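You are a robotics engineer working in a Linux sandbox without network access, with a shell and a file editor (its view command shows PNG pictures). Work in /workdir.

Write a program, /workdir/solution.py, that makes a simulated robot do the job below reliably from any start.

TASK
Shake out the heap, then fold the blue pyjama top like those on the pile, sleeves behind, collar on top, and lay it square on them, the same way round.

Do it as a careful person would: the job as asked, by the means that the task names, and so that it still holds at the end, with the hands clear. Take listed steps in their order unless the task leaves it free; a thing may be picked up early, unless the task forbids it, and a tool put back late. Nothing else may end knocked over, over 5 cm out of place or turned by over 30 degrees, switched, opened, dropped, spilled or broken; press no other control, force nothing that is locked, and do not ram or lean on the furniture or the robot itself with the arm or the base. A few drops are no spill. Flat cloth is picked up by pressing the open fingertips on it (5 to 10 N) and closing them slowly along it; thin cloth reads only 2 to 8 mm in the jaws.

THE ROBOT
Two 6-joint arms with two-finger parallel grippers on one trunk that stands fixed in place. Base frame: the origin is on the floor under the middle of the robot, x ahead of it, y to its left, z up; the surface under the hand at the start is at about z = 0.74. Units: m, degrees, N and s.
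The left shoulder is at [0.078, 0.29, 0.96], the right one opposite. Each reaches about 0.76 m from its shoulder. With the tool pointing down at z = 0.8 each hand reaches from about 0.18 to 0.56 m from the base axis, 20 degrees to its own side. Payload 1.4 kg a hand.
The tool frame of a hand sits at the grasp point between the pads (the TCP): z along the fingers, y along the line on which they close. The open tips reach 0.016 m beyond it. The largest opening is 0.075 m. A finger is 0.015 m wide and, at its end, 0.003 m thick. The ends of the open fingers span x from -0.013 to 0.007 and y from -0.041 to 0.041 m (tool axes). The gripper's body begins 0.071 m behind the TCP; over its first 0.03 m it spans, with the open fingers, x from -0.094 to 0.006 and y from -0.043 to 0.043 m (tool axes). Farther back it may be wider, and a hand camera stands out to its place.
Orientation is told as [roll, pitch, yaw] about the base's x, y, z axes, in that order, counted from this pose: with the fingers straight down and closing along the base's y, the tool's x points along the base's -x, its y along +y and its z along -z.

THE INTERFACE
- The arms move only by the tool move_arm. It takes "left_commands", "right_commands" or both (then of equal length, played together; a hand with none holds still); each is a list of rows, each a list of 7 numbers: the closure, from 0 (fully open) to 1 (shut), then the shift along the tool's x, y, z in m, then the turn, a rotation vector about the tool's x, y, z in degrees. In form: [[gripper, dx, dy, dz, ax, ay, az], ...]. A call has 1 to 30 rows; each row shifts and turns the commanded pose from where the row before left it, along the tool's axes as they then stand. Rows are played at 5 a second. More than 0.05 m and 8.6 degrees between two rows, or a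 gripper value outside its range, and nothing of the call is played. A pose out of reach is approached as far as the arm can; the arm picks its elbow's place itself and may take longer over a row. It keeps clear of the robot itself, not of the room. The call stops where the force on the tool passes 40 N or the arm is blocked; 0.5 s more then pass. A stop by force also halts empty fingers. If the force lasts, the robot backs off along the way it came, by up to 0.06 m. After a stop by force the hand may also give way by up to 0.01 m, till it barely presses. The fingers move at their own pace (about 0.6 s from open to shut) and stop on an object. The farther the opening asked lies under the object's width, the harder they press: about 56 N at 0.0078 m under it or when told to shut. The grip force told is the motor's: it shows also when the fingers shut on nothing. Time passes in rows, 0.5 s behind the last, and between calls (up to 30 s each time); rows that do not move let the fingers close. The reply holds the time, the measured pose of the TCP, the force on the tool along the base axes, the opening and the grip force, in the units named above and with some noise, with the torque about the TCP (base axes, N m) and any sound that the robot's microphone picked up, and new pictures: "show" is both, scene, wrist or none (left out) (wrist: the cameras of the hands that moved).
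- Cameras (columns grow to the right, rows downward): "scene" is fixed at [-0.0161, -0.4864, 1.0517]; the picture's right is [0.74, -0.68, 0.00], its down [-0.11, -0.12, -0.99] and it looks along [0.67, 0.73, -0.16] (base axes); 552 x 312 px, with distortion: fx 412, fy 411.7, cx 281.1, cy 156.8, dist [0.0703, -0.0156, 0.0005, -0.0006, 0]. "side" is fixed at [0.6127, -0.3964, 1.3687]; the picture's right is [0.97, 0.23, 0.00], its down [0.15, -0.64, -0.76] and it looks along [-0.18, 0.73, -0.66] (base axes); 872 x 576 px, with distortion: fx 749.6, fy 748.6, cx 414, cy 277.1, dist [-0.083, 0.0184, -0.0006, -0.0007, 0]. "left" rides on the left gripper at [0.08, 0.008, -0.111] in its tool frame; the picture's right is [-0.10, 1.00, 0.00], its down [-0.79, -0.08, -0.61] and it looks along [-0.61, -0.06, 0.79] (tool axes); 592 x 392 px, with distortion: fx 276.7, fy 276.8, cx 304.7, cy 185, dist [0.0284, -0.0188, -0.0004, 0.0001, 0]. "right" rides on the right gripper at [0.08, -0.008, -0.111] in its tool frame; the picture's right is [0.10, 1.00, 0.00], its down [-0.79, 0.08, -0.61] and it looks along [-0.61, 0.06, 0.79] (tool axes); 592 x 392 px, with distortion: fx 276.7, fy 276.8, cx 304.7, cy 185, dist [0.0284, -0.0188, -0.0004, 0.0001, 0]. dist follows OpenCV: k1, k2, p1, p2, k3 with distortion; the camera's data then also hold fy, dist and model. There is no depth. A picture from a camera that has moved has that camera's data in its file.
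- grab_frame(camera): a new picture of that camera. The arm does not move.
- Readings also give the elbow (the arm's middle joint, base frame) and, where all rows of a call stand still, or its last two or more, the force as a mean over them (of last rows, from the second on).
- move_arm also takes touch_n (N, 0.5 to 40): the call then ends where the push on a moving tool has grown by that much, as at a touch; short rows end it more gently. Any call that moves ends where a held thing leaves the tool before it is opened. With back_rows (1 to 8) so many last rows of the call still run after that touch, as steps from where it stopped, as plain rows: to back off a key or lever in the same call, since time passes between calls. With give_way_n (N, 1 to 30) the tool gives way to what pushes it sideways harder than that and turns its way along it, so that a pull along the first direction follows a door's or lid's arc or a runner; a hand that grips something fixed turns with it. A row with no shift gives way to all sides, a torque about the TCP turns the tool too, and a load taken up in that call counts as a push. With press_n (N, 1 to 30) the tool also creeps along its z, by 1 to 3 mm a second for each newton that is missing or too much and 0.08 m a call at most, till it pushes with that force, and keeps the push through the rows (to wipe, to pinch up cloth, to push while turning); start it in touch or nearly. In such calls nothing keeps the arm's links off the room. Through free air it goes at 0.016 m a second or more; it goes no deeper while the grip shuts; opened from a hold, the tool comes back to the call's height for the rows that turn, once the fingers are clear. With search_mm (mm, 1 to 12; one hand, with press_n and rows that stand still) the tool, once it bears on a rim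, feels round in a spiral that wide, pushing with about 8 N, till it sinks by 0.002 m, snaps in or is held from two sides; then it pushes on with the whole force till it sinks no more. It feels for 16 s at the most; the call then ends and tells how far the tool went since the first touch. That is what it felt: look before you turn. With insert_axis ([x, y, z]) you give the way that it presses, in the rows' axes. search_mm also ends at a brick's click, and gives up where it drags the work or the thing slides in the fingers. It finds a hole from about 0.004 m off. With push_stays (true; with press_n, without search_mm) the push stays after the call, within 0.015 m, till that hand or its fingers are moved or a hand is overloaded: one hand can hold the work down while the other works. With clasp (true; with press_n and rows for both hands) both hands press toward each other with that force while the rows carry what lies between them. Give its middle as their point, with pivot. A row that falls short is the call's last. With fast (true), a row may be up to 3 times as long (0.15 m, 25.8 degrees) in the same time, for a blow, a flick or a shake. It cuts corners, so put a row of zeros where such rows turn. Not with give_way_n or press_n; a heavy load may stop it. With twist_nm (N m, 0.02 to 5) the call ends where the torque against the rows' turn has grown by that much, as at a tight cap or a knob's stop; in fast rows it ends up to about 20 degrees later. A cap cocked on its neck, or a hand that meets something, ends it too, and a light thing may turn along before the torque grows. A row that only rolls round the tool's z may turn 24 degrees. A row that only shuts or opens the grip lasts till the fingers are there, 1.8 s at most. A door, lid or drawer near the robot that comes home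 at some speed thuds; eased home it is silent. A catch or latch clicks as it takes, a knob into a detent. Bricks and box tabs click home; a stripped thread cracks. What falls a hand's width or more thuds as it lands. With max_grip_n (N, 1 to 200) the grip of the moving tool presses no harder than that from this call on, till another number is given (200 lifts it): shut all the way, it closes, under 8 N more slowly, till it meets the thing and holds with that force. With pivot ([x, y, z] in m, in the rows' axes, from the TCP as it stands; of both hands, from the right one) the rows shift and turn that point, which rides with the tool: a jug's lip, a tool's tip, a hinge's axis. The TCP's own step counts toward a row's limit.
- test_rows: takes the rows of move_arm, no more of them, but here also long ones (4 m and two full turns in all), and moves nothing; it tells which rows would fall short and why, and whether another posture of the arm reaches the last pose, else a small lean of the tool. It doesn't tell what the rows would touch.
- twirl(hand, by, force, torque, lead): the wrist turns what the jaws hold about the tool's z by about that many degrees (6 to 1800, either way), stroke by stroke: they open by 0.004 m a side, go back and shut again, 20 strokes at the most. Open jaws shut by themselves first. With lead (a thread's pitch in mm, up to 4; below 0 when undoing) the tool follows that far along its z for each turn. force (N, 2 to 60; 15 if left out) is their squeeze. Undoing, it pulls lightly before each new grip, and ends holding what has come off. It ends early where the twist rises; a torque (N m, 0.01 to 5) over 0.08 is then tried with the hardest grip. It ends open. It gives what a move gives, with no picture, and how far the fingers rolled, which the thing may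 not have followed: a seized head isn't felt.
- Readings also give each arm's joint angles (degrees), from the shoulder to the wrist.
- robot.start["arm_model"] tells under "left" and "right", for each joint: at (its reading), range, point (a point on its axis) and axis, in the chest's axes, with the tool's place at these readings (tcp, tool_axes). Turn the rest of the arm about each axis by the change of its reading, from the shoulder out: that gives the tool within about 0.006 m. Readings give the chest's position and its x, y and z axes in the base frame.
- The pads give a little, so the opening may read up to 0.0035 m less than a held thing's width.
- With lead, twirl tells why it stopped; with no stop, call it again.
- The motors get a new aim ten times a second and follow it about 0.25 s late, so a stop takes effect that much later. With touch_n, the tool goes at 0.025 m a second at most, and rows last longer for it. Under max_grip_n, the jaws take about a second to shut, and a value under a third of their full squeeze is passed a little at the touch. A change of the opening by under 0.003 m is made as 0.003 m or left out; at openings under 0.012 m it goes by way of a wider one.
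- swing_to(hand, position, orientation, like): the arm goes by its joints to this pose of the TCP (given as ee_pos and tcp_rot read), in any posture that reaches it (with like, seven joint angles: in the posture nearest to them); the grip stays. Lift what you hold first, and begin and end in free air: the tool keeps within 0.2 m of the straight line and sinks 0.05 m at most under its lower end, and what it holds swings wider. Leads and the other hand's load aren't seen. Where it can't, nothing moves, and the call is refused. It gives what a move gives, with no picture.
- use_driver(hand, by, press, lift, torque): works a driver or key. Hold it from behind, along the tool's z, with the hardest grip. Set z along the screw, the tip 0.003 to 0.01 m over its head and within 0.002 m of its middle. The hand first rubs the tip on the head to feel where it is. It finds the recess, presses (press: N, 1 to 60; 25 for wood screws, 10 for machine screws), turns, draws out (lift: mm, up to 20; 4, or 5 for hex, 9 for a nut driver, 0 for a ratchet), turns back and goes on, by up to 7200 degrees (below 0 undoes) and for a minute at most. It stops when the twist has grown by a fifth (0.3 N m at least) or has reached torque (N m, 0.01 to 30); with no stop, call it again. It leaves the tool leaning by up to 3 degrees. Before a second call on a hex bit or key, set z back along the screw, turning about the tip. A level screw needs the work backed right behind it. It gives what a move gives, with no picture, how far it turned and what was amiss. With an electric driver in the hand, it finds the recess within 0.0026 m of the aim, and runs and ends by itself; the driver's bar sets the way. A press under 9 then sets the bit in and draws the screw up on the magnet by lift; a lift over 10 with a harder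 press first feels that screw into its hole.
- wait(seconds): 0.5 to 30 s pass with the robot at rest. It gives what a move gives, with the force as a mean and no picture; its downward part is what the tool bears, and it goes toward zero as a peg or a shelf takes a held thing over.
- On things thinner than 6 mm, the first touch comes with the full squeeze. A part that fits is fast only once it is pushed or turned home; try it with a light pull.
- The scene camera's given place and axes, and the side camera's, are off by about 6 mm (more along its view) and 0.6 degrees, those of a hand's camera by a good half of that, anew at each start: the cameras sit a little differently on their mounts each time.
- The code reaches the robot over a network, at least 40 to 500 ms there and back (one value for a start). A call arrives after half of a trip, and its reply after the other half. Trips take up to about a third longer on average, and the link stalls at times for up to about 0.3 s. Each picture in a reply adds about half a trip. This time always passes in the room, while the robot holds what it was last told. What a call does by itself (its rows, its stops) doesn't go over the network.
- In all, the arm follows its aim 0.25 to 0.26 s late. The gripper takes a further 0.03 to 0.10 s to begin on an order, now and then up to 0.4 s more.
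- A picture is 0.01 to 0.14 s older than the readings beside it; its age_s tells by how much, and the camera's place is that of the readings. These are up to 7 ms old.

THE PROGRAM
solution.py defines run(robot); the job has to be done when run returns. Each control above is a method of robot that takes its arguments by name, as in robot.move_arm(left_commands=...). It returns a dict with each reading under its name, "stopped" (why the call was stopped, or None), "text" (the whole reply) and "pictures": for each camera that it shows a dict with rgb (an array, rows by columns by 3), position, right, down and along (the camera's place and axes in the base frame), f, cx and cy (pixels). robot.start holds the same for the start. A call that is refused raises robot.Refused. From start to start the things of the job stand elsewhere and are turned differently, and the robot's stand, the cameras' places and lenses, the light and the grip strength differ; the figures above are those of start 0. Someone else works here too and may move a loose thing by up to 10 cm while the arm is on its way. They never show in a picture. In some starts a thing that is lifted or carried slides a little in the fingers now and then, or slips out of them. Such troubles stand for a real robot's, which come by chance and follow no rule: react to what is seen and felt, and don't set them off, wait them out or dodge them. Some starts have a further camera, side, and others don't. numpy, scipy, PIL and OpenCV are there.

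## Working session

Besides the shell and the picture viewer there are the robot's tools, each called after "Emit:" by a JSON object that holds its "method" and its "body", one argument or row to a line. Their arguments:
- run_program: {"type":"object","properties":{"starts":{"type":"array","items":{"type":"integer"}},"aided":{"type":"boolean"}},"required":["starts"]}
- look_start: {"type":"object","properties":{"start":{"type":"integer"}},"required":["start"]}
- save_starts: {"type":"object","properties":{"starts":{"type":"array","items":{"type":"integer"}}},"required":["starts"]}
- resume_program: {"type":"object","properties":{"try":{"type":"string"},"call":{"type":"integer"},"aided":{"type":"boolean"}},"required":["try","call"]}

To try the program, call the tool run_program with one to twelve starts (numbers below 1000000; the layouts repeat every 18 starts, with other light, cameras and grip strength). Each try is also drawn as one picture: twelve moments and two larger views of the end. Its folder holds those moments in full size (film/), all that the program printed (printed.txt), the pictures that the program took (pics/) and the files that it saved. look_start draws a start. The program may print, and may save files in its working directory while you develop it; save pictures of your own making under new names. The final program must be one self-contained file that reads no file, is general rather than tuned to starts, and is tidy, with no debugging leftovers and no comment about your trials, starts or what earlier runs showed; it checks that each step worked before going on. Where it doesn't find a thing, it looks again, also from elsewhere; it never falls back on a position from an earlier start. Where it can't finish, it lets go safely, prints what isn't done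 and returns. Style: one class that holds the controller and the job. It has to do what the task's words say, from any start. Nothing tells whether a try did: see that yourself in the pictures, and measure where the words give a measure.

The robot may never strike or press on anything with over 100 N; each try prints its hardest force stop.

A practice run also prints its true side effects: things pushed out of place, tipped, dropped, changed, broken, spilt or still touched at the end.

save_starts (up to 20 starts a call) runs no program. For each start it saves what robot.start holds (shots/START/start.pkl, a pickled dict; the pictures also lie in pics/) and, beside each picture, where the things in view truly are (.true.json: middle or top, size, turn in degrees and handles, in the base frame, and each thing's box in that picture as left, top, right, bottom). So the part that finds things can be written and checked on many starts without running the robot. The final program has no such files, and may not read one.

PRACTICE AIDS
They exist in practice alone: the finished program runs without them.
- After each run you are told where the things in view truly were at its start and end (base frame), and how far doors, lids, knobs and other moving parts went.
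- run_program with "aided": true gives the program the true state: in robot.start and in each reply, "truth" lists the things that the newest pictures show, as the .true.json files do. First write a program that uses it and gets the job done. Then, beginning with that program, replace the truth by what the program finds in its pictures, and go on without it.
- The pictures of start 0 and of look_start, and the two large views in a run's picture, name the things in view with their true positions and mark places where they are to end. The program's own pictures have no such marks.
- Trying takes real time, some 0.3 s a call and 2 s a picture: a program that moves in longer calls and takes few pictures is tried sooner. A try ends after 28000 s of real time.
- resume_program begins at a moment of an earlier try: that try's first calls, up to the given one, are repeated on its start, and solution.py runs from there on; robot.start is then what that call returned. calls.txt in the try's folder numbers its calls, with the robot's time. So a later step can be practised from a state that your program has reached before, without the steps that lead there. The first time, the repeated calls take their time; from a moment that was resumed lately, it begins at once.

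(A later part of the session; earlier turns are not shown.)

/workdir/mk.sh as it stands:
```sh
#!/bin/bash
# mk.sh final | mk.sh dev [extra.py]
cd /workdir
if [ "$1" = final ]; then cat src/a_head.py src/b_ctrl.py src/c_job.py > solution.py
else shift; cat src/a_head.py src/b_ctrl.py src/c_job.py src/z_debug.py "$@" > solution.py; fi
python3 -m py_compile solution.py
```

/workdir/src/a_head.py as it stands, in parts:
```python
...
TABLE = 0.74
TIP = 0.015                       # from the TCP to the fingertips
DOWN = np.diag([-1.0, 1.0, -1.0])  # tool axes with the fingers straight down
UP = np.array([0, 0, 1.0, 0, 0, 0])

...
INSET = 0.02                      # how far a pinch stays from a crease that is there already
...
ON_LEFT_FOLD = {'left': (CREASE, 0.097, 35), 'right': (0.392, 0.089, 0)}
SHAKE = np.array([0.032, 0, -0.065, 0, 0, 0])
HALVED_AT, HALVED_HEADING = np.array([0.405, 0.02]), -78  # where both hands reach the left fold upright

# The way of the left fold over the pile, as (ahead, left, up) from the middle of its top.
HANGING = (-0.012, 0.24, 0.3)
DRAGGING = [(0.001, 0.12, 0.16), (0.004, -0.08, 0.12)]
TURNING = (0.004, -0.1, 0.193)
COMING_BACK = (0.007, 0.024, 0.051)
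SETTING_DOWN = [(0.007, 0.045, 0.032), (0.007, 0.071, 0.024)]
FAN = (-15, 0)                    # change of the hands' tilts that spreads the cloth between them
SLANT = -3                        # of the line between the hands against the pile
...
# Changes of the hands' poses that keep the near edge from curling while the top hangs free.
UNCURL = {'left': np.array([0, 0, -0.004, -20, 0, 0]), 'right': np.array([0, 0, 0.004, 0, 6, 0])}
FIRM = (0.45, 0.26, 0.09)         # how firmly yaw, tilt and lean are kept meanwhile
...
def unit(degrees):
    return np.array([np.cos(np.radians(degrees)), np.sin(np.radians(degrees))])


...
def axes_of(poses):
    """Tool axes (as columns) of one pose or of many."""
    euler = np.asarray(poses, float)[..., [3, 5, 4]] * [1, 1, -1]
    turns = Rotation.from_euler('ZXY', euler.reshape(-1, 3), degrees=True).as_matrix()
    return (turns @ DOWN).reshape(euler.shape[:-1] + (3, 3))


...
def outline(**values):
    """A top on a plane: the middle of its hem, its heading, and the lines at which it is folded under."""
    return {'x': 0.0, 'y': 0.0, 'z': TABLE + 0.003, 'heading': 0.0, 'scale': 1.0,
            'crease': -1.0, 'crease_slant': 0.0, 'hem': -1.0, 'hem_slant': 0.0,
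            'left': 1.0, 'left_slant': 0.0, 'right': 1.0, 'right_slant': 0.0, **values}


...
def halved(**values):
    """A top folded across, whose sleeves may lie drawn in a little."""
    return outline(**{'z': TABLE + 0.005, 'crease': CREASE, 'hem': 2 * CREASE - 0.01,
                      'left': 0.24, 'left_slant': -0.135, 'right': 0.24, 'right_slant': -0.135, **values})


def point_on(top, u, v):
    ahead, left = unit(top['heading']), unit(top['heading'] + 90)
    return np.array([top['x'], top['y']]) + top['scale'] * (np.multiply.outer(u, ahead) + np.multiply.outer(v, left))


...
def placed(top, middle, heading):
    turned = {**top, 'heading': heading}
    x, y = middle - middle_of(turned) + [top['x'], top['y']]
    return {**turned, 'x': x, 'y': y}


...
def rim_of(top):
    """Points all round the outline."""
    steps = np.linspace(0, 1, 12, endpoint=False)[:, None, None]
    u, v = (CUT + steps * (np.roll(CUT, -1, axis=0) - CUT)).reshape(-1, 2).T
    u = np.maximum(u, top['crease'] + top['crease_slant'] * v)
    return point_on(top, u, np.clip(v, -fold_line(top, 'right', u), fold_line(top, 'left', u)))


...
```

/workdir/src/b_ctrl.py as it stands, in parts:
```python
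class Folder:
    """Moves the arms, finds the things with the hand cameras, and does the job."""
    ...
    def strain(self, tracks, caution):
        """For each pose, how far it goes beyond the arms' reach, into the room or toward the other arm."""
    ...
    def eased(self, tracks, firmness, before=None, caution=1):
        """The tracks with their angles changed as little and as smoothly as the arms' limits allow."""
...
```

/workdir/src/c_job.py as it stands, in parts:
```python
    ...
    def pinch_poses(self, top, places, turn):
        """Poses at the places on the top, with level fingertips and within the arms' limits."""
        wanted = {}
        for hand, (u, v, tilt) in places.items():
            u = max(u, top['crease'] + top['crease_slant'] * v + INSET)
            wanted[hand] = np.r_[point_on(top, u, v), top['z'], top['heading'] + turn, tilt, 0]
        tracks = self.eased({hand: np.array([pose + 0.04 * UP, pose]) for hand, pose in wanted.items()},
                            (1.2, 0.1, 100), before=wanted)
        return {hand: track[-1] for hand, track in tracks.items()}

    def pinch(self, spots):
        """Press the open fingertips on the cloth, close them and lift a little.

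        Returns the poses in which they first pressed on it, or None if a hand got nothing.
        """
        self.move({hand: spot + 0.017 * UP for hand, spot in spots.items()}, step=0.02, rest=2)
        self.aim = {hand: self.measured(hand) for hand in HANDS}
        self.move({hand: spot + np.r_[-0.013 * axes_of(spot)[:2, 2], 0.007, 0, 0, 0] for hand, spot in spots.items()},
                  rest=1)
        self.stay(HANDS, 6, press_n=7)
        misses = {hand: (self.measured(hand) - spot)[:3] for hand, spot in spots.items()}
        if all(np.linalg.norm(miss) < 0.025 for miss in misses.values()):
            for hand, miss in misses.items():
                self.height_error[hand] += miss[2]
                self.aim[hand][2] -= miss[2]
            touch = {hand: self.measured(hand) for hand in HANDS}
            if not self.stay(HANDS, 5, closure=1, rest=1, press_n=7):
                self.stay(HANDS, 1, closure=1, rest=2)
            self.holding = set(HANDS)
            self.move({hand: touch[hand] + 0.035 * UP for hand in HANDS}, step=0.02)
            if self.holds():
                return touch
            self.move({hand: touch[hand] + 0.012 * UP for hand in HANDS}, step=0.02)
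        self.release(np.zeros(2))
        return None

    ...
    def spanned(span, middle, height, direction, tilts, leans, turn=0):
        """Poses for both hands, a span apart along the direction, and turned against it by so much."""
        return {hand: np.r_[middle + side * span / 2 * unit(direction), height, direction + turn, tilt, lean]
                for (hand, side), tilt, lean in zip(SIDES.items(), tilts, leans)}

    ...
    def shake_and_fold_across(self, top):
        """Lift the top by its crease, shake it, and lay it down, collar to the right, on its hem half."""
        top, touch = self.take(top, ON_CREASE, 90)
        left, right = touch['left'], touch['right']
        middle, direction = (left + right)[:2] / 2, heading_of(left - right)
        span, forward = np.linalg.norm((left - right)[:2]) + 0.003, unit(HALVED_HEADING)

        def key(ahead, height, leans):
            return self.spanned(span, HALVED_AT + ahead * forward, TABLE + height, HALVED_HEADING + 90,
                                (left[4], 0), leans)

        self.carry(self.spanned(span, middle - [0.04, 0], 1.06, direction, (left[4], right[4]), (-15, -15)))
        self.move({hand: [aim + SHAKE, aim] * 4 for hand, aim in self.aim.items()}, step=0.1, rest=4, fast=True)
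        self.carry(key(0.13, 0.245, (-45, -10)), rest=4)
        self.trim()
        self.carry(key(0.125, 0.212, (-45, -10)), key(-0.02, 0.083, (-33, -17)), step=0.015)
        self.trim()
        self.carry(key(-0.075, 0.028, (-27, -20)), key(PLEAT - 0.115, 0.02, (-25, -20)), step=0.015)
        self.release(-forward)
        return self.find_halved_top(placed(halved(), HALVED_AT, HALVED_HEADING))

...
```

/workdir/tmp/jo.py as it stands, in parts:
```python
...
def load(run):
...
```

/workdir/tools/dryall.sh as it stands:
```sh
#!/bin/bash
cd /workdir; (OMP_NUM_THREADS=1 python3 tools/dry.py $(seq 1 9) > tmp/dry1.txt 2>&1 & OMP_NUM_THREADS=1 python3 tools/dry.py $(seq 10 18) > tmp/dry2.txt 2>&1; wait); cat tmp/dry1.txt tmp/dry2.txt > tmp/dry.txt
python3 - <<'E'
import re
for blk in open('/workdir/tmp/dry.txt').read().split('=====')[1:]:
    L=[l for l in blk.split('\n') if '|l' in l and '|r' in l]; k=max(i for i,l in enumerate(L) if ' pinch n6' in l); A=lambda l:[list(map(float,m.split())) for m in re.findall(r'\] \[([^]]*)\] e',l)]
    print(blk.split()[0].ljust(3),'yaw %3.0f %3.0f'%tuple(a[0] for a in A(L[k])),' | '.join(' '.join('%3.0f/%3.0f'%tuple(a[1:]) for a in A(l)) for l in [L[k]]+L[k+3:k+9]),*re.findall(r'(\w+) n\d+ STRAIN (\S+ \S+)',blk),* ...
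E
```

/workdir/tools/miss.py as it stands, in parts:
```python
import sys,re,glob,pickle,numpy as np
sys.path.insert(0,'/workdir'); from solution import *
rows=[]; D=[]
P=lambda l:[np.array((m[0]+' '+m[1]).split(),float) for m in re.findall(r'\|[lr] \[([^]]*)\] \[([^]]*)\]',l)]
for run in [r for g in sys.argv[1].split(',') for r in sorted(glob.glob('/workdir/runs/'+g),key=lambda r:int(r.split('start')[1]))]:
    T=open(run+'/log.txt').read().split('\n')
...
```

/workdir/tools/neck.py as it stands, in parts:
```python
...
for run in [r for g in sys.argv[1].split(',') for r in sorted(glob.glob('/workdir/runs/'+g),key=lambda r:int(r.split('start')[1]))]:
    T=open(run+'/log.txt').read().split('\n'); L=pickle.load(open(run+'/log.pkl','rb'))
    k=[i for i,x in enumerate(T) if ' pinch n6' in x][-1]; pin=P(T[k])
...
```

```bash
cd /workdir && cat > tools/pp.py <<'E'
import sys,re,glob,pickle,numpy as np
sys.path.insert(0,'/workdir'); import solution as S; from solution import *
rows=[]
class R: start=pickle.load(open('/workdir/shots/1/start.pkl','rb'))
for run in [r for g in sys.argv[1].split(',') for r in sorted(glob.glob('/workdir/runs/'+g),key=lambda r:int(r.split('start')[1]))]:
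    L=pickle.load(open(run+'/log.pkl','rb'))
    H=[e[3] for e in L if e[0]=='locate' and e[2]=='blue' and 0.744<e[3]['z']<0.77][-1]
    O=[e[3] for e in L if e[0]=='locate' and e[2]=='blue' and e[3]['z']<0.744][-1]
    f=Folder(R); f.errors=O['errors']; f.wall=rim_of(O)[:,0].max(); s=''
    for dx,firm,tilt0 in eval(sys.argv[2]):
        top={**H,'x':H['x']+min(0,f.wall-dx-0.405)}; wanted={}
        for hand,(u,v,tilt) in ON_LEFT_FOLD.items():
            u=max(u,top['crease']+top['crease_slant']*v+INSET); wanted[hand]=np.r_[point_on(top,u,v),top['z'],top['heading'],tilt if hand=='left' else tilt0,0]
        tr=f.eased({h:np.array([p+0.04*UP,p]) for h,p in wanted.items()},firm,before=wanted); st=f.strain(tr,1)[-1]
        s+=' | L%3.0f/%3.0f R%3.0f/%3.0f s%2.0f@%2d'%(tr['left'][-1,3]-top['heading'],tr['left'][-1,4],tr['right'][-1,3]-top['heading'],tr['right'][-1,4],st.max(),st.argmax())
    r=int(run.split('start')[1]); rows.append((r%18,run.split('/')[-1].replace('_start',' ').ljust(8)+' wall %.3f x %.3f h %.0f'%(f.wall,wanted['right'][0],H['heading'])+s))
for l,r in sorted(rows): print('%2d'%l,r)
E
python3 tools/pp.py '028*,029*,030*' '[(0,(1.2,0.1,100),0),(0.24,(1.2,0.1,100),0),(0,(1.2,0.4,100),0),(0.24,(1.2,0.4,100),0),(0.24,(1.0,0.7,100),0)]'
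```

```text
 0 028 90   wall 0.738 x 0.519 h -79 | L  0/ 35 R -0/-11 s 0@ 0 | L  0/ 35 R -0/-11 s 0@ 0 | L -0/ 35 R -1/ -7 s 0@ 0 | L -0/ 35 R -1/ -7 s 0@ 0 | L -0/ 35 R -1/ -4 s 0@ 0
 1 028 91   wall 0.634 x 0.511 h -76 | L  0/ 35 R-13/-15 s12@19 | L  0/ 35 R -6/ -4 s 2@19 | L  0/ 35 R-12/-11 s13@19 | L  0/ 35 R -5/ -4 s 2@19 | L -0/ 35 R -6/ -4 s 1@19
 1 030 127  wall 0.636 x 0.512 h -79 | L  0/ 35 R-10/ -9 s10@19 | L  0/ 35 R -3/ -5 s 2@19 | L -0/ 35 R -9/ -6 s10@19 | L  0/ 35 R -3/ -4 s 1@19 | L -0/ 35 R -3/ -4 s 1@19
 2 028 92   wall 0.689 x 0.518 h -78 | L  0/ 35 R -1/-18 s 0@ 0 | L  0/ 35 R -1/-18 s 0@ 0 | L -0/ 35 R -1/-12 s 0@ 0 | L -0/ 35 R -1/-12 s 0@ 0 | L -0/ 35 R -3/ -7 s 0@ 0
 2 029 110  wall 0.691 x 0.521 h -78 | L  0/ 35 R -1/-19 s 0@ 0 | L  0/ 35 R -1/-19 s 0@ 0 | L  0/ 35 R -1/-13 s 0@ 0 | L  0/ 35 R -1/-13 s 0@ 0 | L -0/ 35 R -3/ -7 s 0@ 0
 3 028 93   wall 0.650 x 0.507 h -81 | L  0/ 35 R  0/  0 s 0@ 0 | L  0/ 35 R  0/  0 s 0@ 0 | L  0/ 35 R  0/  0 s 0@ 0 | L  0/ 35 R  0/  0 s 0@ 0 | L  0/ 35 R  0/  0 s 0@ 0
 3 030 129  wall 0.653 x 0.515 h -81 | L  0/ 35 R -0/ -6 s 0@ 0 | L  0/ 35 R -0/ -6 s 0@ 0 | L  0/ 35 R -0/ -4 s 0@ 0 | L  0/ 35 R -0/ -4 s 0@ 0 | L  0/ 35 R -1/ -3 s 0@ 0
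 4 028 94   wall 0.677 x 0.512 h -80 | L  0/ 35 R -0/ -4 s 0@ 0 | L  0/ 35 R -0/ -4 s 0@ 0 | L  0/ 35 R -0/ -3 s 0@ 0 | L  0/ 35 R -0/ -3 s 0@ 0 | L -0/ 35 R -0/ -2 s 0@ 0
 4 029 112  wall 0.679 x 0.515 h -78 | L  0/ 35 R -0/-16 s 0@ 0 | L  0/ 35 R -0/-16 s 0@ 0 | L  0/ 35 R -1/-10 s 0@ 0 | L  0/ 35 R -1/-10 s 0@ 0 | L -0/ 35 R -2/ -6 s 0@ 0
 5 028 95   wall 0.671 x 0.506 h -80 | L  0/ 35 R  0/  0 s 0@ 0 | L  0/ 35 R  0/  0 s 0@ 0 | L  0/ 35 R  0/  0 s 0@ 0 | L  0/ 35 R  0/  0 s 0@ 0 | L  0/ 35 R  0/  0 s 0@ 0
 6 028 96   wall 0.647 x 0.513 h -81 | L  0/ 35 R -0/ -1 s 0@ 0 | L  0/ 35 R -0/ -1 s 0@ 0 | L  0/ 35 R -0/ -1 s 0@ 0 | L  0/ 35 R -0/ -1 s 0@ 0 | L -0/ 35 R -0/ -1 s 0@ 0
 6 029 114  wall 0.647 x 0.511 h -78 | L  0/ 35 R -0/ -6 s 0@ 0 | L  0/ 35 R -0/ -6 s 0@ 0 | L  0/ 35 R -0/ -4 s 0@ 0 | L  0/ 35 R -0/ -4 s 0@ 0 | L -0/ 35 R -1/ -2 s 0@ 0
 6 030 132  wall 0.646 x 0.509 h -80 | L  0/ 35 R  0/  0 s 0@ 0 | L  0/ 35 R  0/  0 s 0@ 0 | L  0/ 35 R  0/  0 s 0@ 0 | L  0/ 35 R  0/  0 s 0@ 0 | L -0/ 35 R -0/  0 s 0@ 0
 6 030 150  wall 0.648 x 0.504 h -82 | L  0/ 35 R  0/  0 s 0@ 0 | L  0/ 35 R  0/  0 s 0@ 0 | L  0/ 35 R  0/  0 s 0@ 0 | L  0/ 35 R  0/  0 s 0@ 0 | L  0/ 35 R  0/  0 s 0@ 0
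 7 028 97   wall 0.648 x 0.514 h -82 | L  0/ 35 R -0/ -2 s 0@ 0 | L  0/ 35 R -0/ -2 s 0@ 0 | L  0/ 35 R -0/ -1 s 0@ 0 | L  0/ 35 R -0/ -1 s 0@ 0 | L -0/ 35 R -0/ -1 s 0@ 0
 7 030 133  wall 0.648 x 0.516 h -79 | L  0/ 35 R -0/ -3 s 0@ 0 | L  0/ 35 R -0/ -3 s 0@ 0 | L  0/ 35 R -0/ -2 s 0@ 0 | L  0/ 35 R -0/ -2 s 0@ 0 | L -0/ 35 R -0/ -1 s 0@ 0
 8 028 98   wall 0.691 x 0.514 h -79 | L  0/ 35 R -0/ -9 s 0@ 0 | L  0/ 35 R -0/ -9 s 0@ 0 | L -0/ 35 R -1/ -6 s 0@ 0 | L -0/ 35 R -1/ -6 s 0@ 0 | L -0/ 35 R -1/ -4 s 0@ 0
 8 029 116  wall 0.691 x 0.516 h -78 | L  0/ 35 R -0/-13 s 0@ 0 | L  0/ 35 R -0/-13 s 0@ 0 | L -0/ 35 R -1/ -9 s 0@ 0 | L -0/ 35 R -1/ -9 s 0@ 0 | L -0/ 35 R -2/ -5 s 0@ 0
 8 030 134  wall 0.692 x 0.518 h -78 | L  0/ 35 R -0/-14 s 0@ 0 | L  0/ 35 R -0/-14 s 0@ 0 | L  0/ 35 R -1/ -9 s 0@ 0 | L  0/ 35 R -1/ -9 s 0@ 0 | L -0/ 35 R -2/ -6 s 0@ 0
 8 030 152  wall 0.692 x 0.514 h -78 | L  0/ 35 R -0/-12 s 0@ 0 | L  0/ 35 R -0/-12 s 0@ 0 | L  0/ 35 R -1/ -8 s 0@ 0 | L  0/ 35 R -1/ -8 s 0@ 0 | L  0/ 35 R -2/ -5 s 0@ 0
 9 028 99   wall 0.723 x 0.510 h -76 | L  0/ 35 R -0/-12 s 0@ 0 | L  0/ 35 R -0/-12 s 0@ 0 | L  0/ 35 R -1/ -8 s 0@ 0 | L  0/ 35 R -1/ -8 s 0@ 0 | L  0/ 35 R -2/ -5 s 0@ 0
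 9 029 117  wall 0.720 x 0.505 h -80 | L  0/ 35 R  0/  0 s 0@ 0 | L  0/ 35 R  0/  0 s 0@ 0 | L  0/ 35 R  0/  0 s 0@ 0 | L  0/ 35 R  0/  0 s 0@ 0 | L -0/ 35 R -0/  0 s 0@ 0
10 028 100  wall 0.658 x 0.518 h -76 | L  0/ 35 R -1/-19 s 0@19 | L  0/ 35 R -1/-19 s 0@19 | L  0/ 35 R -2/-13 s 0@ 0 | L  0/ 35 R -2/-13 s 0@ 0 | L -0/ 35 R -3/ -7 s 0@ 0
11 028 101  wall 0.723 x 0.516 h -80 | L  0/ 35 R -0/ -9 s 0@ 0 | L  0/ 35 R -0/ -9 s 0@ 0 | L  0/ 35 R -0/ -6 s 0@ 0 | L  0/ 35 R -0/ -6 s 0@ 0 | L -0/ 35 R -1/ -4 s 0@ 0
11 029 119  wall 0.721 x 0.510 h -80 | L -0/ 35 R -0/ -1 s 0@ 0 | L -0/ 35 R -0/ -1 s 0@ 0 | L -0/ 35 R -0/ -1 s 0@ 0 | L -0/ 35 R -0/ -1 s 0@ 0 | L -0/ 35 R -0/ -1 s 0@ 0
11 030 137  wall 0.721 x 0.510 h -78 | L  0/ 35 R -0/ -6 s 0@ 0 | L  0/ 35 R -0/ -6 s 0@ 0 | L  0/ 35 R -0/ -4 s 0@ 0 | L  0/ 35 R -0/ -4 s 0@ 0 | L -0/ 35 R -1/ -2 s 0@ 0
12 029 102  wall 0.644 x 0.514 h -77 | L  0/ 35 R -2/ -7 s 1@19 | L  0/ 35 R -1/ -7 s 1@19 | L  0/ 35 R -1/ -6 s 0@19 | L  0/ 35 R -1/ -6 s 0@19 | L  0/ 35 R -1/ -4 s 0@ 0
12 030 120  wall 0.645 x 0.521 h -76 | L  0/ 35 R -6/ -5 s 2@19 | L  0/ 35 R -6/ -5 s 2@19 | L  0/ 35 R -5/ -4 s 2@19 | L  0/ 35 R -5/ -4 s 2@19 | L -0/ 35 R -5/ -4 s 1@19
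13 029 103  wall 0.699 x 0.512 h -78 | L  0/ 35 R -0/ -8 s 0@ 0 | L  0/ 35 R -0/ -8 s 0@ 0 | L  0/ 35 R -0/ -5 s 0@ 0 | L  0/ 35 R -0/ -5 s 0@ 0 | L -0/ 35 R -1/ -3 s 0@ 0
13 030 121  wall 0.699 x 0.512 h -80 | L  0/ 35 R -0/ -1 s 0@ 0 | L  0/ 35 R -0/ -1 s 0@ 0 | L  0/ 35 R -0/ -1 s 0@ 0 | L  0/ 35 R -0/ -1 s 0@ 0 | L  0/ 35 R -0/ -1 s 0@ 0
14 029 104  wall 0.693 x 0.514 h -78 | L  0/ 35 R -0/-12 s 0@ 0 | L  0/ 35 R -0/-12 s 0@ 0 | L -0/ 35 R -1/ -9 s 0@ 0 | L -0/ 35 R -1/ -9 s 0@ 0 | L  0/ 35 R -2/ -5 s 0@ 0
15 029 105  wall 0.693 x 0.508 h -80 | L -0/ 35 R -0/  0 s 0@ 0 | L -0/ 35 R -0/  0 s 0@ 0 | L  0/ 35 R  0/  0 s 0@ 0 | L  0/ 35 R  0/  0 s 0@ 0 | L  0/ 35 R  0/  0 s 0@ 0
16 029 106  wall 0.627 x 0.499 h -78 | L  0/ 35 R -9/ -2 s16@19 | L -0/ 36 R -0/ -1 s 0@ 0 | L  0/ 35 R -9/ -2 s16@19 | L -0/ 36 R -0/ -1 s 0@ 0 | L -0/ 36 R -0/ -1 s 0@ 0
16 030 124  wall 0.629 x 0.508 h -76 | L  0/ 35 R-17/-38 s11@19 | L  0/ 35 R -5/ -0 s 2@19 | L  0/ 35 R-17/-28 s13@19 | L  0/ 35 R -5/ -0 s 2@19 | L  0/ 35 R -6/ -0 s 2@19
16 030 142  wall 0.626 x 0.504 h -76 | L  0/ 35 R-17/-38 s11@19 | L -0/ 35 R -2/  1 s 1@19 | L  0/ 35 R-17/-28 s13@19 | L -0/ 35 R -2/  1 s 1@19 | L  0/ 35 R -3/  0 s 1@19
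17 029 107  wall 0.652 x 0.514 h -79 | L -0/ 35 R -0/ -3 s 0@ 0 | L -0/ 35 R -0/ -3 s 0@ 0 | L -0/ 35 R -0/ -2 s 0@ 0 | L -0/ 35 R -0/ -2 s 0@ 0 | L -0/ 35 R -0/ -1 s 0@ 0
```

```bash
cd /workdir && mkdir -p old9 && cp src/*.py old9/ && python3 - <<'E'
import re
p='src/a_head.py'; s=open(p).read()
s=s.replace("""TIP = 0.015                       # from the TCP to the fingertips
""","""TIP = 0.015                       # from the TCP to the fingertips
TIP_CORNERS = np.array([-0.01, 0.005])  # along the tool's x
""")
s=s.replace("""HANGING = (-0.012, 0.24, 0.3)
DRAGGING = [(0.001, 0.12, 0.16), (0.004, -0.08, 0.12)]
TURNING = (0.004, -0.1, 0.193)
COMING_BACK = (0.007, 0.024, 0.051)
SETTING_DOWN = [(0.007, 0.045, 0.032), (0.007, 0.071, 0.024)]""","""HANGING = (-0.016, 0.24, 0.3)
DRAGGING = [(-0.003, 0.12, 0.16), (0.0, -0.08, 0.12)]
TURNING = (0.0, -0.1, 0.195)
COMING_BACK = (0.005, 0.024, 0.053)
SETTING_DOWN = [(0.005, 0.045, 0.034), (0.005, 0.071, 0.026)]""")
s=s.replace("""FAN = (-15, 0) ""","""FAN = (-15, 0) """)
s=s.replace("""'left': np.array([0, 0, -0.004, -20, 0, 0]), 'right': np.array([0, 0, 0.004, 0, 6, 0])""","""'left': np.array([0, 0, -0.003, -20, 0, 0]), 'right': np.array([0, 0, 0.004, 0, 6, 0])""")
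s=s.replace("""# where both hands reach the left fold upright
""","""# where both hands reach the left fold upright
SLEEVE_ROOM = 0.24                # from the middle of the halved top to the wall
""")
open(p,'w').write(s)
p='src/c_job.py'; s=open(p).read()
s=s.replace("""            for hand, miss in misses.items():
                self.height_error[hand] += miss[2]
                self.aim[hand][2] -= miss[2]
""","""            for hand, miss in misses.items():
                error = miss[2] + min(TIP_CORNERS * axes_of(spots[hand])[2, 0])
                self.height_error[hand] += error
                self.aim[hand][2] -= error
""")
s=s.replace("""        span, forward = np.linalg.norm((left - right)[:2]) + 0.003, unit(HALVED_HEADING)

        def key(ahead, height, leans):
            return self.spanned(span, HALVED_AT + ahead * forward,""","""        span, forward = np.linalg.norm((left - right)[:2]) + 0.003, unit(HALVED_HEADING)
        place = np.array([min(HALVED_AT[0], self.wall - SLEEVE_ROOM), HALVED_AT[1]])

        def key(ahead, height, leans):
            return self.spanned(span, place + ahead * forward,""")
s=s.replace("placed(halved(), HALVED_AT, HALVED_HEADING)","placed(halved(), place, HALVED_HEADING)")
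s=s.replace("(1.2, 0.1, 100), before=wanted)","(1.2, 0.2, 100), before=wanted)")
open(p,'w').write(s)
E
./mk.sh dev && bash tools/dryall.sh; grep -h ' pinch n6' tmp/dry.txt | sed -n '1~2p' | sed 's/F[-0-9]* w[0-9.]*//g' | cut -c1-170
```

```text
1   yaw -78 -78  35/  0  -0/  0 |  28/  5   3/ 35 |  25/-34   7/ 37 |  20/-50   0/ 13 |  23/-61   3/ 17 |  20/-52   0/  7 |  20/-51  -0/  5 ['0.027 0.089 0.126']
2   yaw -78 -78  35/  0   0/  0 |  29/  4   4/ 34 |  25/-37  10/ 50 |  20/-50  -0/ 13 |  23/-60   9/ 19 |  20/-52   0/  8 |  20/-51   6/ -3 ['0.028 0.114 0.097']
3   yaw -78 -78  35/  0  -0/  0 |  28/  5   4/ 39 |  24/-27  10/ 34 |  20/-50   0/ 13 |  25/-57   4/ 15 |  20/-51   0/  7 |  20/-51  -0/  5 ['0.031 0.139 0.098']
4   yaw -78 -78  35/  0  -0/ -0 |  29/  4   4/ 34 |  31/-33   9/ 49 |  20/-51  -0/ 13 |  23/-63   6/ 17 |  20/-53   0/  8 |  20/-51   4/  8 ['0.028 0.076 0.06 ']
5   yaw -78 -78  35/  0   0/  0 |  29/  4   4/ 34 |  27/-14   8/ 43 |  20/-50   0/ 13 |  23/-60   5/ 17 |  20/-52   0/  8 |  20/-51  -0/  5 ['0.029 0.079 0.123']
6   yaw -78 -78  35/  0  -0/  0 |  28/  5   4/ 36 |  19/-40  10/ 31 |  20/-50   0/ 13 |  20/-58   5/ 18 |  20/-51   0/  8 |  18/-49  -0/  5 ['0.029 0.176 0.061']
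7   yaw -78 -78  35/  0  -0/  0 |  27/  6   3/ 35 |  18/-39  10/ 33 |  20/-50   0/ 13 |  21/-56   6/ 20 |  20/-51   0/  8 |  20/-50  -0/  6 ['0.031 0.129 0.094']
8   yaw -78 -78  35/ -0  -0/  0 |  29/  4   4/ 34 |  20/-37  13/ 33 |  20/-50   0/ 13 |  23/-58   6/ 13 |  20/-51   0/  7 |  20/-51  -0/  5 ['0.066 0.125 0.091']
9   yaw -78 -78  35/  0  -0/  0 |  29/  4   4/ 34 |  26/-30  12/ 47 |  20/-50  -0/ 13 |  22/-62   8/ 20 |  20/-52   0/  8 |  20/-51  -0/  5 ['0.057 0.129 0.121']
10  yaw -78 -78  35/  0  -0/  0 |  29/  4   4/ 34 |  24/-27   9/ 41 |  20/-50   0/ 13 |  23/-60   5/ 17 |  20/-52   0/  8 |  20/-51  -0/  5 ['0.036 0.132 0.114']
11  yaw -78 -78  35/  0  -0/  0 |  29/  4   4/ 34 |  36/-22  11/ 58 |  21/-55   4/ 12 |  24/-68   9/ 28 |  20/-53   3/ 14 |  20/-51   4/ 14 ['0.047 0.14  0.095']
12  yaw -78 -78  35/  0  -0/ -0 |  28/  5   4/ 40 |  21/-35   7/ 36 |  20/-50   0/ 13 |  25/-58   4/ 14 |  20/-51   0/  7 |  20/-51  -0/  5 ['0.029 0.111 0.028']
13  yaw -78 -78  35/  0  -0/  0 |  29/  4   4/ 34 |  20/-41  10/ 46 |  20/-51   2/ 12 |  18/-57  12/  8 |  20/-51   1/  6 |  20/-51  -0/  4 ['0.055 0.146 0.085']
14  yaw -78 -78  35/  0  -0/  0 |  29/  4   4/ 34 |  33/-32  10/ 50 |  20/-52  -0/ 12 |  24/-64   7/ 17 |  20/-53   0/  8 |  20/-51   1/  5 ['0.028 0.033 0.116']
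15  yaw -78 -78  35/  0   0/  0 |  29/  4   4/ 34 |  21/-32  10/ 48 |  20/-50   0/ 12 |  25/-57  10/ 11 |  20/-51   0/  6 |  20/-50   1/  4 ['0.029 0.168 0.129']
16  yaw -78 -78  35/ -0  -0/  0 |  28/  5   3/ 36 |  21/-36   6/ 34 |  20/-50   0/ 13 |  23/-59   3/ 16 |  20/-52   0/  7 |  20/-51  -0/  5 ['0.029 0.072 0.051']
17  yaw -78 -78  35/  0  -0/  0 |  29/  4   4/ 34 |  44/-36   9/ 44 |  23/-56   4/ -8 |  25/-69   8/-15 |  20/-54   0/  1 |  20/-52  -0/  2 ['0.028 0.211 0.063']
18  yaw -78 -78  35/  0  -0/ -0 |  29/  4   4/ 34 |  21/-38   9/ 47 |  20/-50   0/ 13 |  22/-57   8/ 13 |  20/-51   0/  7 |  20/-51  -0/  5 ['0.084 0.188 0.026']
#7 18s pinch n6 |l [0.396 0.127 0.75 ] [91. -6.  0.] e[0. 0. 3.]  T0.01 |r [ 0.41  -0.154  0.75 ] [93. -0.  0.] e[0. 0. 3.]  T-0.02
#7 19s pinch n6 |l [0.457 0.144 0.75 ] [88. 14.  0.] e[0. 0. 3.]  T0.03 |r [ 0.446 -0.133  0.75 ] [88. -0.  0.] e[0. 0. 3.]  T0.00
#7 18s pinch n6 |l [0.41 0.18 0.75] [88. 14.  0.] e[0. 0. 3.]  T-0.02 |r [ 0.403 -0.096  0.75 ] [88. -0.  0.] e[0. 0. 3.]  T0.01
#7 18s pinch n6 |l [0.442 0.106 0.75 ] [88.  6.  0.] e[0. 0. 3.]  T0.01 |r [ 0.436 -0.172  0.75 ] [89. -0.  0.] e[0. 0. 3.]  T-0.00
#7 18s pinch n6 |l [0.437 0.107 0.75 ] [89.  3.  0.] e[0. 0. 3.]  T-0.01 |r [ 0.434 -0.172  0.75 ] [90. -0.  0.] e[0. 0. 3.]  T-0.03
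#7 17s pinch n6 |l [0.391 0.223 0.75 ] [93. 14.  0.] e[0. 0. 3.]  T-0.04 |r [ 0.404 -0.054  0.75 ] [93. -0.  0.] e[0. 0. 3.]  T-0.01
#7 18s pinch n6 |l [0.409 0.169 0.75 ] [90. 14.  0.] e[0. 0. 3.]  T0.02 |r [ 0.407 -0.108  0.75 ] [90. -0.  0.] e[0. 0. 3.]  T-0.00
#7 18s pinch n6 |l [0.45  0.155 0.75 ] [90. 14.  0.] e[0. 0. 3.]  T0.01 |r [ 0.447 -0.122  0.75 ] [90. -0.  0.] e[0. 0. 3.]  T0.03
#7 18s pinch n6 |l [0.488 0.159 0.75 ] [90. 14.  0.] e[0. 0. 3.]  T0.02 |r [ 0.487 -0.118  0.75 ] [90. -0.  0.] e[0. 0. 3.]  T0.02
#7 18s pinch n6 |l [0.429 0.163 0.75 ] [92. 14.  0.] e[0. 0. 3.]  T0.03 |r [ 0.44  -0.114  0.75 ] [92. -0.  0.] e[0. 0. 3.]  T0.01
#7 18s pinch n6 |l [0.491 0.169 0.75 ] [91. 14. -0.] e[0. 0. 3.]  T0.04 |r [ 0.498 -0.108  0.75 ] [91. -0.  0.] e[0. 0. 3.]  T0.05
#7 18s pinch n6 |l [0.406 0.146 0.75 ] [88. 14.  0.] e[0. 0. 3.]  T0.01 |r [ 0.394 -0.131  0.75 ] [88. -0.  0.] e[0. 0. 3.]  T0.04
#7 18s pinch n6 |l [0.465 0.179 0.75 ] [89. 14.  0.] e[0. 0. 3.]  T-0.04 |r [ 0.461 -0.098  0.75 ] [89. -0.  0.] e[0. 0. 3.]  T-0.02
#7 19s pinch n6 |l [0.461 0.07  0.75 ] [87. -3.  0.] e[0. 0. 3.]  T0.01 |r [ 0.454 -0.21   0.75 ] [89. -0.  0.] e[0. 0. 3.]  T0.02
#7 17s pinch n6 |l [0.454 0.211 0.75 ] [89. 14. -0.] e[0. 0. 3.]  T-0.02 |r [ 0.449 -0.066  0.75 ] [89. -0. -0.] e[0. 0. 3.]  T0.02
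#7 17s pinch n6 |l [0.392 0.111 0.75 ] [88. -4.  0.] e[0. 0. 3.]  T-0.00 |r [ 0.391 -0.17   0.75 ] [90. -0.  0.] e[0. 0. 3.]  T-0.01
#7 19s pinch n6 |l [0.441 0.262 0.75 ] [89. 14. -0.] e[0. 0. 3.]  T-0.01 |r [ 0.437 -0.015  0.75 ] [89. -0. -0.] e[0. 0. 3.]  T-0.01
#7 18s pinch n6 |l [0.503 0.239 0.75 ] [90. 14. -0.] e[0. 0. 3.]  T0.02 |r [ 0.5   -0.042  0.75 ] [90. 15. -0.] e[0. 0. 3.]  T0.02
```

```bash
cd /workdir && diff old8/a_head.py old9/a_head.py; python3 - <<'E'
p='src/a_head.py'; s=open(p).read()
s=s.replace("""TIP_CORNERS = np.array([-0.01, 0.005])  # along the tool's x
""","""TIP_CORNER = 0.01                 # how far their ends reach to the side away from the camera
""")
s=s.replace("""COMING_BACK = (0.005, 0.024, 0.053)
SETTING_DOWN = [(0.005, 0.045, 0.034), (0.005, 0.071, 0.026)]""","""COMING_BACK = (0.005, 0.024, 0.052)
SETTING_DOWN = [(0.005, 0.045, 0.033), (0.005, 0.071, 0.025)]""")
s=s.replace("TURNING = (0.0, -0.1, 0.195)","TURNING = (0.0, -0.1, 0.194)")
s=s.replace("np.array([0, 0, -0.003, -20, 0, 0])","np.array([0, 0, -0.004, -20, 0, 0])")
open(p,'w').write(s)
p='src/c_job.py'; s=open(p).read()
s=s.replace("error = miss[2] + min(TIP_CORNERS * axes_of(spots[hand])[2, 0])","error = miss[2] - TIP_CORNER * max(axes_of(spots[hand])[2, 0], 0)")
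open(p,'w').write(s)
E
python3 -c "
import numpy as np,sys
sys.path.insert(0,'/workdir'); from solution import *
print(axes_of(np.array([0,0,0,-78,-40,0.]))[2,0], axes_of(np.array([0,0,0,-78,35,0.]))[2,0])"; ./mk.sh dev
```

```text
36c36
<     [[0, 0, 0, z, 0.04] for z in (0.09, 0.15, 0.21)]
---
>     [[0, 0, 0, 0.09, 0.04], [0, 0, 0, 0.15, 0.06], [0, 0, 0, 0.21, 0.06]]
66,70c66,70
< HANGING = (-0.017, 0.24, 0.3)
< DRAGGING = [(-0.004, 0.12, 0.16), (-0.001, -0.08, 0.12)]
< TURNING = (-0.001, -0.1, 0.195)
< COMING_BACK = (0.005, 0.024, 0.051)
< SETTING_DOWN = [(0.005, 0.045, 0.032), (0.005, 0.071, 0.024)]
---
> HANGING = (-0.012, 0.24, 0.3)
> DRAGGING = [(0.001, 0.12, 0.16), (0.004, -0.08, 0.12)]
> TURNING = (0.004, -0.1, 0.193)
> COMING_BACK = (0.007, 0.024, 0.051)
> SETTING_DOWN = [(0.007, 0.045, 0.032), (0.007, 0.071, 0.024)]
72a73
> PATS = [(-0.055, -0.072), (0.05, -0.072), (0.05, 0.072), (-0.055, 0.072)]
0.6427876096865393 -0.573576436351046
```

Emit:
{"method": "run_program", "body": {
  "starts": [160,178,196,163,165,168,170,173,174,172,179,164],
  "aided": true
}}

```text
start 160: the program ran to its end; ended at 198 s after 132 calls; force stops 0; side effects: none; picture: runs/031_start160/film.png
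truly, at the start (base frame, m): blue pyjama top middle [0.403, -0.03, 0.742], its own corners (two of the hem, then the upper outer ends) [[0.172, 0.137, 0.742], [0.171, -0.196, 0.742], [0.517, -0.283, 0.743], [0.518, 0.222, 0.743]], the middle of its top edge [0.606, -0.031, 0.742], 100% lying open; folded green pyjama top middle [0.337, -0.51, 0.771], turned -102.0 degrees; folded red pyjama top middle [0.335, -0.51, 0.75], turned -104.0 degrees
truly, at the end (base frame, m): blue pyjama top middle [0.32, -0.495, 0.793], its own corners (two of the hem, then the upper outer ends) [[0.416, -0.508, 0.783], [0.413, -0.544, 0.792], [0.372, -0.446, 0.783], [0.322, -0.524, 0.79]], the middle of its top edge [0.426, -0.534, 0.792], 28% lying open; folded green pyjama top middle [0.325, -0.499, 0.771], turned -107.0 degrees; folded red pyjama top middle [0.319, -0.501, 0.75], turned -108.0 degrees
real 1495

start 178: the program ran to its end; ended at 198 s after 132 calls; force stops 0; side effects: none; picture: runs/031_start178/film.png
truly, at the start (base frame, m): blue pyjama top middle [0.403, -0.03, 0.742], its own corners (two of the hem, then the upper outer ends) [[0.172, 0.137, 0.742], [0.171, -0.196, 0.742], [0.517, -0.283, 0.743], [0.518, 0.222, 0.743]], the middle of its top edge [0.606, -0.031, 0.742], 100% lying open; folded green pyjama top middle [0.337, -0.51, 0.771], turned -102.0 degrees; folded red pyjama top middle [0.335, -0.51, 0.75], turned -104.0 degrees
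truly, at the end (base frame, m): blue pyjama top middle [0.309, -0.492, 0.793], its own corners (two of the hem, then the upper outer ends) [[0.414, -0.512, 0.783], [0.4, -0.557, 0.783], [0.371, -0.454, 0.783], [0.302, -0.529, 0.791]], the middle of its top edge [0.406, -0.54, 0.79], 27% lying open; folded green pyjama top middle [0.314, -0.497, 0.771], turned -115.0 degrees; folded red pyjama top middle [0.307, -0.494, 0.75], turned -117.0 degrees
real 1590

start 196: the program ran to its end; ended at 215 s after 129 calls; force stops 0; side effects: none; picture: runs/031_start196/film.png
truly, at the start (base frame, m): blue pyjama top middle [0.403, -0.03, 0.742], its own corners (two of the hem, then the upper outer ends) [[0.172, 0.137, 0.742], [0.171, -0.196, 0.742], [0.517, -0.283, 0.743], [0.518, 0.222, 0.743]], the middle of its top edge [0.606, -0.031, 0.742], 100% lying open; folded green pyjama top middle [0.337, -0.51, 0.771], turned -102.0 degrees; folded red pyjama top middle [0.335, -0.51, 0.75], turned -104.0 degrees
truly, at the end (base frame, m): blue pyjama top middle [0.334, -0.498, 0.793], its own corners (two of the hem, then the upper outer ends) [[0.438, -0.474, 0.783], [0.446, -0.518, 0.782], [0.396, -0.436, 0.782], [0.337, -0.527, 0.791]], the middle of its top edge [0.44, -0.524, 0.797], 28% lying open; folded green pyjama top middle [0.335, -0.505, 0.771], turned -98.0 degrees; folded red pyjama top middle [0.331, -0.514, 0.75], turned -99.0 degrees
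real 1560

start 163: the program ran to its end; ended at 194 s after 125 calls; force stops 0; side effects: none; picture: runs/031_start163/film.png
truly, at the start (base frame, m): blue pyjama top middle [0.414, -0.014, 0.742], its own corners (two of the hem, then the upper outer ends) [[0.175, 0.141, 0.742], [0.191, -0.191, 0.742], [0.541, -0.26, 0.743], [0.516, 0.244, 0.742]], the middle of its top edge [0.617, -0.004, 0.742], 100% lying open; folded green pyjama top middle [0.366, -0.41, 0.771], turned -111.0 degrees; folded red pyjama top middle [0.364, -0.403, 0.75], turned -114.0 degrees
truly, at the end (base frame, m): blue pyjama top middle [0.352, -0.392, 0.792], its own corners (two of the hem, then the upper outer ends) [[0.448, -0.411, 0.783], [0.454, -0.44, 0.785], [0.407, -0.339, 0.783], [0.346, -0.429, 0.796]], the middle of its top edge [0.449, -0.446, 0.792], 27% lying open; folded green pyjama top middle [0.359, -0.403, 0.771], turned -115.0 degrees; folded red pyjama top middle [0.354, -0.401, 0.75], turned -118.0 degrees
real 1548

start 165: the program ran to its end; ended at 230 s after 125 calls; force stops 0; side effects: none; picture: runs/031_start165/film.png
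truly, at the start (base frame, m): blue pyjama top middle [0.418, 0.044, 0.742], its own corners (two of the hem, then the upper outer ends) [[0.191, 0.216, 0.742], [0.182, -0.117, 0.742], [0.526, -0.212, 0.743], [0.539, 0.293, 0.743]], the middle of its top edge [0.621, 0.038, 0.742], 100% lying open; folded green pyjama top middle [0.365, -0.395, 0.771], turned -97.0 degrees; folded red pyjama top middle [0.363, -0.398, 0.75], turned -100.0 degrees
truly, at the end (base frame, m): blue pyjama top middle [0.35, -0.383, 0.793], its own corners (two of the hem, then the upper outer ends) [[0.453, -0.387, 0.783], [0.437, -0.396, 0.783], [0.384, -0.316, 0.783], [0.367, -0.418, 0.791]], the middle of its top edge [0.463, -0.414, 0.79], 27% lying open; folded green pyjama top middle [0.364, -0.393, 0.771], turned -100.0 degrees; folded red pyjama top middle [0.358, -0.401, 0.75], turned -102.0 degrees; bathroom door lever middle [-0.012, -0.719, 1.021], turned to -0.0 degrees (shut 0.0, open 40.0)
truly, parts that move: bathroom door lever turns from 0 (shut) to 40 (open) degrees: -0 at the start, -0 to -0 on the way, -0 at the end
real 1622

start 168: the program ran to its end; ended at 208 s after 125 calls; force stops 0; side effects: none; picture: runs/031_start168/film.png
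truly, at the start (base frame, m): blue pyjama top middle [0.409, 0.086, 0.742], its own corners (two of the hem, then the upper outer ends) [[0.17, 0.242, 0.742], [0.186, -0.091, 0.742], [0.536, -0.161, 0.743], [0.512, 0.344, 0.743]], the middle of its top edge [0.612, 0.096, 0.742], 100% lying open; folded green pyjama top middle [0.333, -0.392, 0.771], turned -86.0 degrees; folded red pyjama top middle [0.333, -0.386, 0.75], turned -89.0 degrees
truly, at the end (base frame, m): blue pyjama top middle [0.33, -0.392, 0.793], its own corners (two of the hem, then the upper outer ends) [[0.423, -0.359, 0.783], [0.422, -0.403, 0.791], [0.347, -0.328, 0.783], [0.356, -0.427, 0.798]], the middle of its top edge [0.441, -0.385, 0.784], 27% lying open; folded green pyjama top middle [0.343, -0.39, 0.771], turned -83.0 degrees; folded red pyjama top middle [0.348, -0.39, 0.75], turned -88.0 degrees
truly, parts that move: bathroom door lever turns from 0 (shut) to 40 (open) degrees: -0 at the start, -0 to -0 on the way, -0 at the end
real 1604

start 170: the program ran to its end; ended at 190 s after 125 calls; force stops 0; side effects: none; picture: runs/031_start170/film.png
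truly, at the start (base frame, m): blue pyjama top middle [0.46, 0.018, 0.742], its own corners (two of the hem, then the upper outer ends) [[0.23, 0.186, 0.742], [0.227, -0.147, 0.742], [0.573, -0.235, 0.743], [0.577, 0.269, 0.743]], the middle of its top edge [0.663, 0.016, 0.742], 100% lying open; folded green pyjama top middle [0.364, -0.424, 0.771], turned -82.0 degrees; folded red pyjama top middle [0.364, -0.416, 0.75], turned -84.0 degrees
truly, at the end (base frame, m): blue pyjama top middle [0.36, -0.415, 0.792], its own corners (two of the hem, then the upper outer ends) [[0.453, -0.36, 0.783], [0.455, -0.397, 0.783], [0.361, -0.357, 0.783], [0.384, -0.444, 0.793]], the middle of its top edge [0.469, -0.392, 0.797], 28% lying open; folded green pyjama top middle [0.371, -0.416, 0.771], turned -79.0 degrees; folded red pyjama top middle [0.375, -0.411, 0.75], turned -83.0 degrees
truly, parts that move: bathroom door lever turns from 0 (shut) to 40 (open) degrees: -0 at the start, -0 to -0 on the way, -0 at the end
real 1387

start 173: the program ran to its end; ended at 211 s after 134 calls; force stops 0; side effects: none; picture: runs/031_start173/film.png
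truly, at the start (base frame, m): blue pyjama top middle [0.506, 0.033, 0.742], its own corners (two of the hem, then the upper outer ends) [[0.271, 0.194, 0.742], [0.278, -0.139, 0.742], [0.626, -0.217, 0.743], [0.613, 0.287, 0.741]], the middle of its top edge [0.709, 0.037, 0.742], 100% lying open
truly, at the end (base frame, m): blue pyjama top middle [0.477, -0.392, 0.792], its own corners (two of the hem, then the upper outer ends) [[0.589, -0.374, 0.783], [0.568, -0.432, 0.788], [0.512, -0.34, 0.783], [0.492, -0.422, 0.793]], the middle of its top edge [0.585, -0.421, 0.794], 28% lying open; folded green pyjama top middle [0.496, -0.398, 0.771], turned -100.0 degrees; folded red pyjama top middle [0.492, -0.406, 0.75], turned -100.0 degrees
real 1654

start 174: the program ran to its end; ended at 212 s after 125 calls; force stops 0; side effects: none; picture: runs/031_start174/film.png
truly, at the start (base frame, m): blue pyjama top middle [0.411, 0.009, 0.742], its own corners (two of the hem, then the upper outer ends) [[0.187, 0.185, 0.742], [0.173, -0.148, 0.742], [0.515, -0.248, 0.743], [0.536, 0.256, 0.743]], the middle of its top edge [0.614, 0.0, 0.742], 100% lying open; folded green pyjama top middle [0.338, -0.496, 0.771], turned -100.0 degrees; folded red pyjama top middle [0.337, -0.497, 0.75], turned -102.0 degrees
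truly, at the end (base frame, m): blue pyjama top middle [0.329, -0.491, 0.793], its own corners (two of the hem, then the upper outer ends) [[0.413, -0.459, 0.783], [0.431, -0.5, 0.783], [0.351, -0.425, 0.783], [0.358, -0.496, 0.801]], the middle of its top edge [0.437, -0.524, 0.795], 27% lying open; folded green pyjama top middle [0.34, -0.494, 0.771], turned -98.0 degrees; folded red pyjama top middle [0.335, -0.502, 0.75], turned -101.0 degrees; bathroom door lever middle [-0.012, -0.819, 1.021], turned to -0.0 degrees (shut 0.0, open 40.0)
truly, parts that move: bathroom door lever turns from 0 (shut) to 40 (open) degrees: -0 at the start, -0 to -0 on the way, -0 at the end
real 1481

start 172: the program ran to its end; ended at 184 s after 125 calls; force stops 0; side effects: none; picture: runs/031_start172/film.png
truly, at the start (base frame, m): blue pyjama top middle [0.446, 0.027, 0.742], its own corners (two of the hem, then the upper outer ends) [[0.208, 0.184, 0.742], [0.222, -0.149, 0.742], [0.571, -0.22, 0.743], [0.55, 0.284, 0.743]], the middle of its top edge [0.649, 0.035, 0.742], 100% lying open; folded green pyjama top middle [0.413, -0.403, 0.771], turned -92.0 degrees; folded red pyjama top middle [0.411, -0.402, 0.75], turned -94.0 degrees
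truly, at the end (base frame, m): blue pyjama top middle [0.405, -0.392, 0.793], its own corners (two of the hem, then the upper outer ends) [[0.505, -0.372, 0.783], [0.505, -0.398, 0.792], [0.429, -0.327, 0.783], [0.431, -0.425, 0.793]], the middle of its top edge [0.515, -0.398, 0.793], 26% lying open; folded green pyjama top middle [0.412, -0.397, 0.771], turned -90.0 degrees; folded red pyjama top middle [0.41, -0.399, 0.75], turned -91.0 degrees
real 1393

start 179: the program ran to its end; ended at 168 s after 107 calls; force stops 0; side effects: none; picture: runs/031_start179/film.png
truly, at the start (base frame, m): blue pyjama top middle [0.45, 0.125, 0.742], its own corners (two of the hem, then the upper outer ends) [[0.222, 0.295, 0.742], [0.216, -0.037, 0.742], [0.56, -0.129, 0.743], [0.569, 0.375, 0.743]], the middle of its top edge [0.653, 0.121, 0.742], 100% lying open; folded green pyjama top middle [0.417, -0.325, 0.771], turned -123.0 degrees; folded red pyjama top middle [0.415, -0.317, 0.75], turned -125.0 degrees
truly, at the end (base frame, m): blue pyjama top middle [0.404, -0.316, 0.793], its own corners (two of the hem, then the upper outer ends) [[0.498, -0.353, 0.783], [0.485, -0.362, 0.783], [0.452, -0.263, 0.783], [0.423, -0.349, 0.791]], the middle of its top edge [0.499, -0.381, 0.788], 27% lying open; folded green pyjama top middle [0.417, -0.325, 0.771], turned -123.0 degrees; folded red pyjama top middle [0.415, -0.317, 0.75], turned -125.0 degrees
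truly, parts that move: bathroom door lever turns from 0 (shut) to 40 (open) degrees: -0 at the start, -0 to -0 on the way, -0 at the end
real 1386

start 164: the program ran to its end; ended at 242 s after 125 calls; force stops 0; side effects: none; picture: runs/031_start164/film.png
truly, at the start (base frame, m): blue pyjama top middle [0.463, 0.007, 0.742], its own corners (two of the hem, then the upper outer ends) [[0.238, 0.182, 0.742], [0.225, -0.151, 0.742], [0.568, -0.25, 0.743], [0.588, 0.254, 0.743]], the middle of its top edge [0.666, -0.001, 0.742], 100% lying open; folded green pyjama top middle [0.511, -0.429, 0.771], turned -82.0 degrees; folded red pyjama top middle [0.511, -0.42, 0.75], turned -84.0 degrees
truly, at the end (base frame, m): blue pyjama top middle [0.499, -0.415, 0.792], its own corners (two of the hem, then the upper outer ends) [[0.588, -0.36, 0.783], [0.591, -0.395, 0.783], [0.53, -0.348, 0.783], [0.528, -0.445, 0.792]], the middle of its top edge [0.603, -0.379, 0.789], 28% lying open; folded green pyjama top middle [0.507, -0.413, 0.771], turned -75.0 degrees; folded red pyjama top middle [0.504, -0.411, 0.75], turned -74.0 degrees
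real 1657
```

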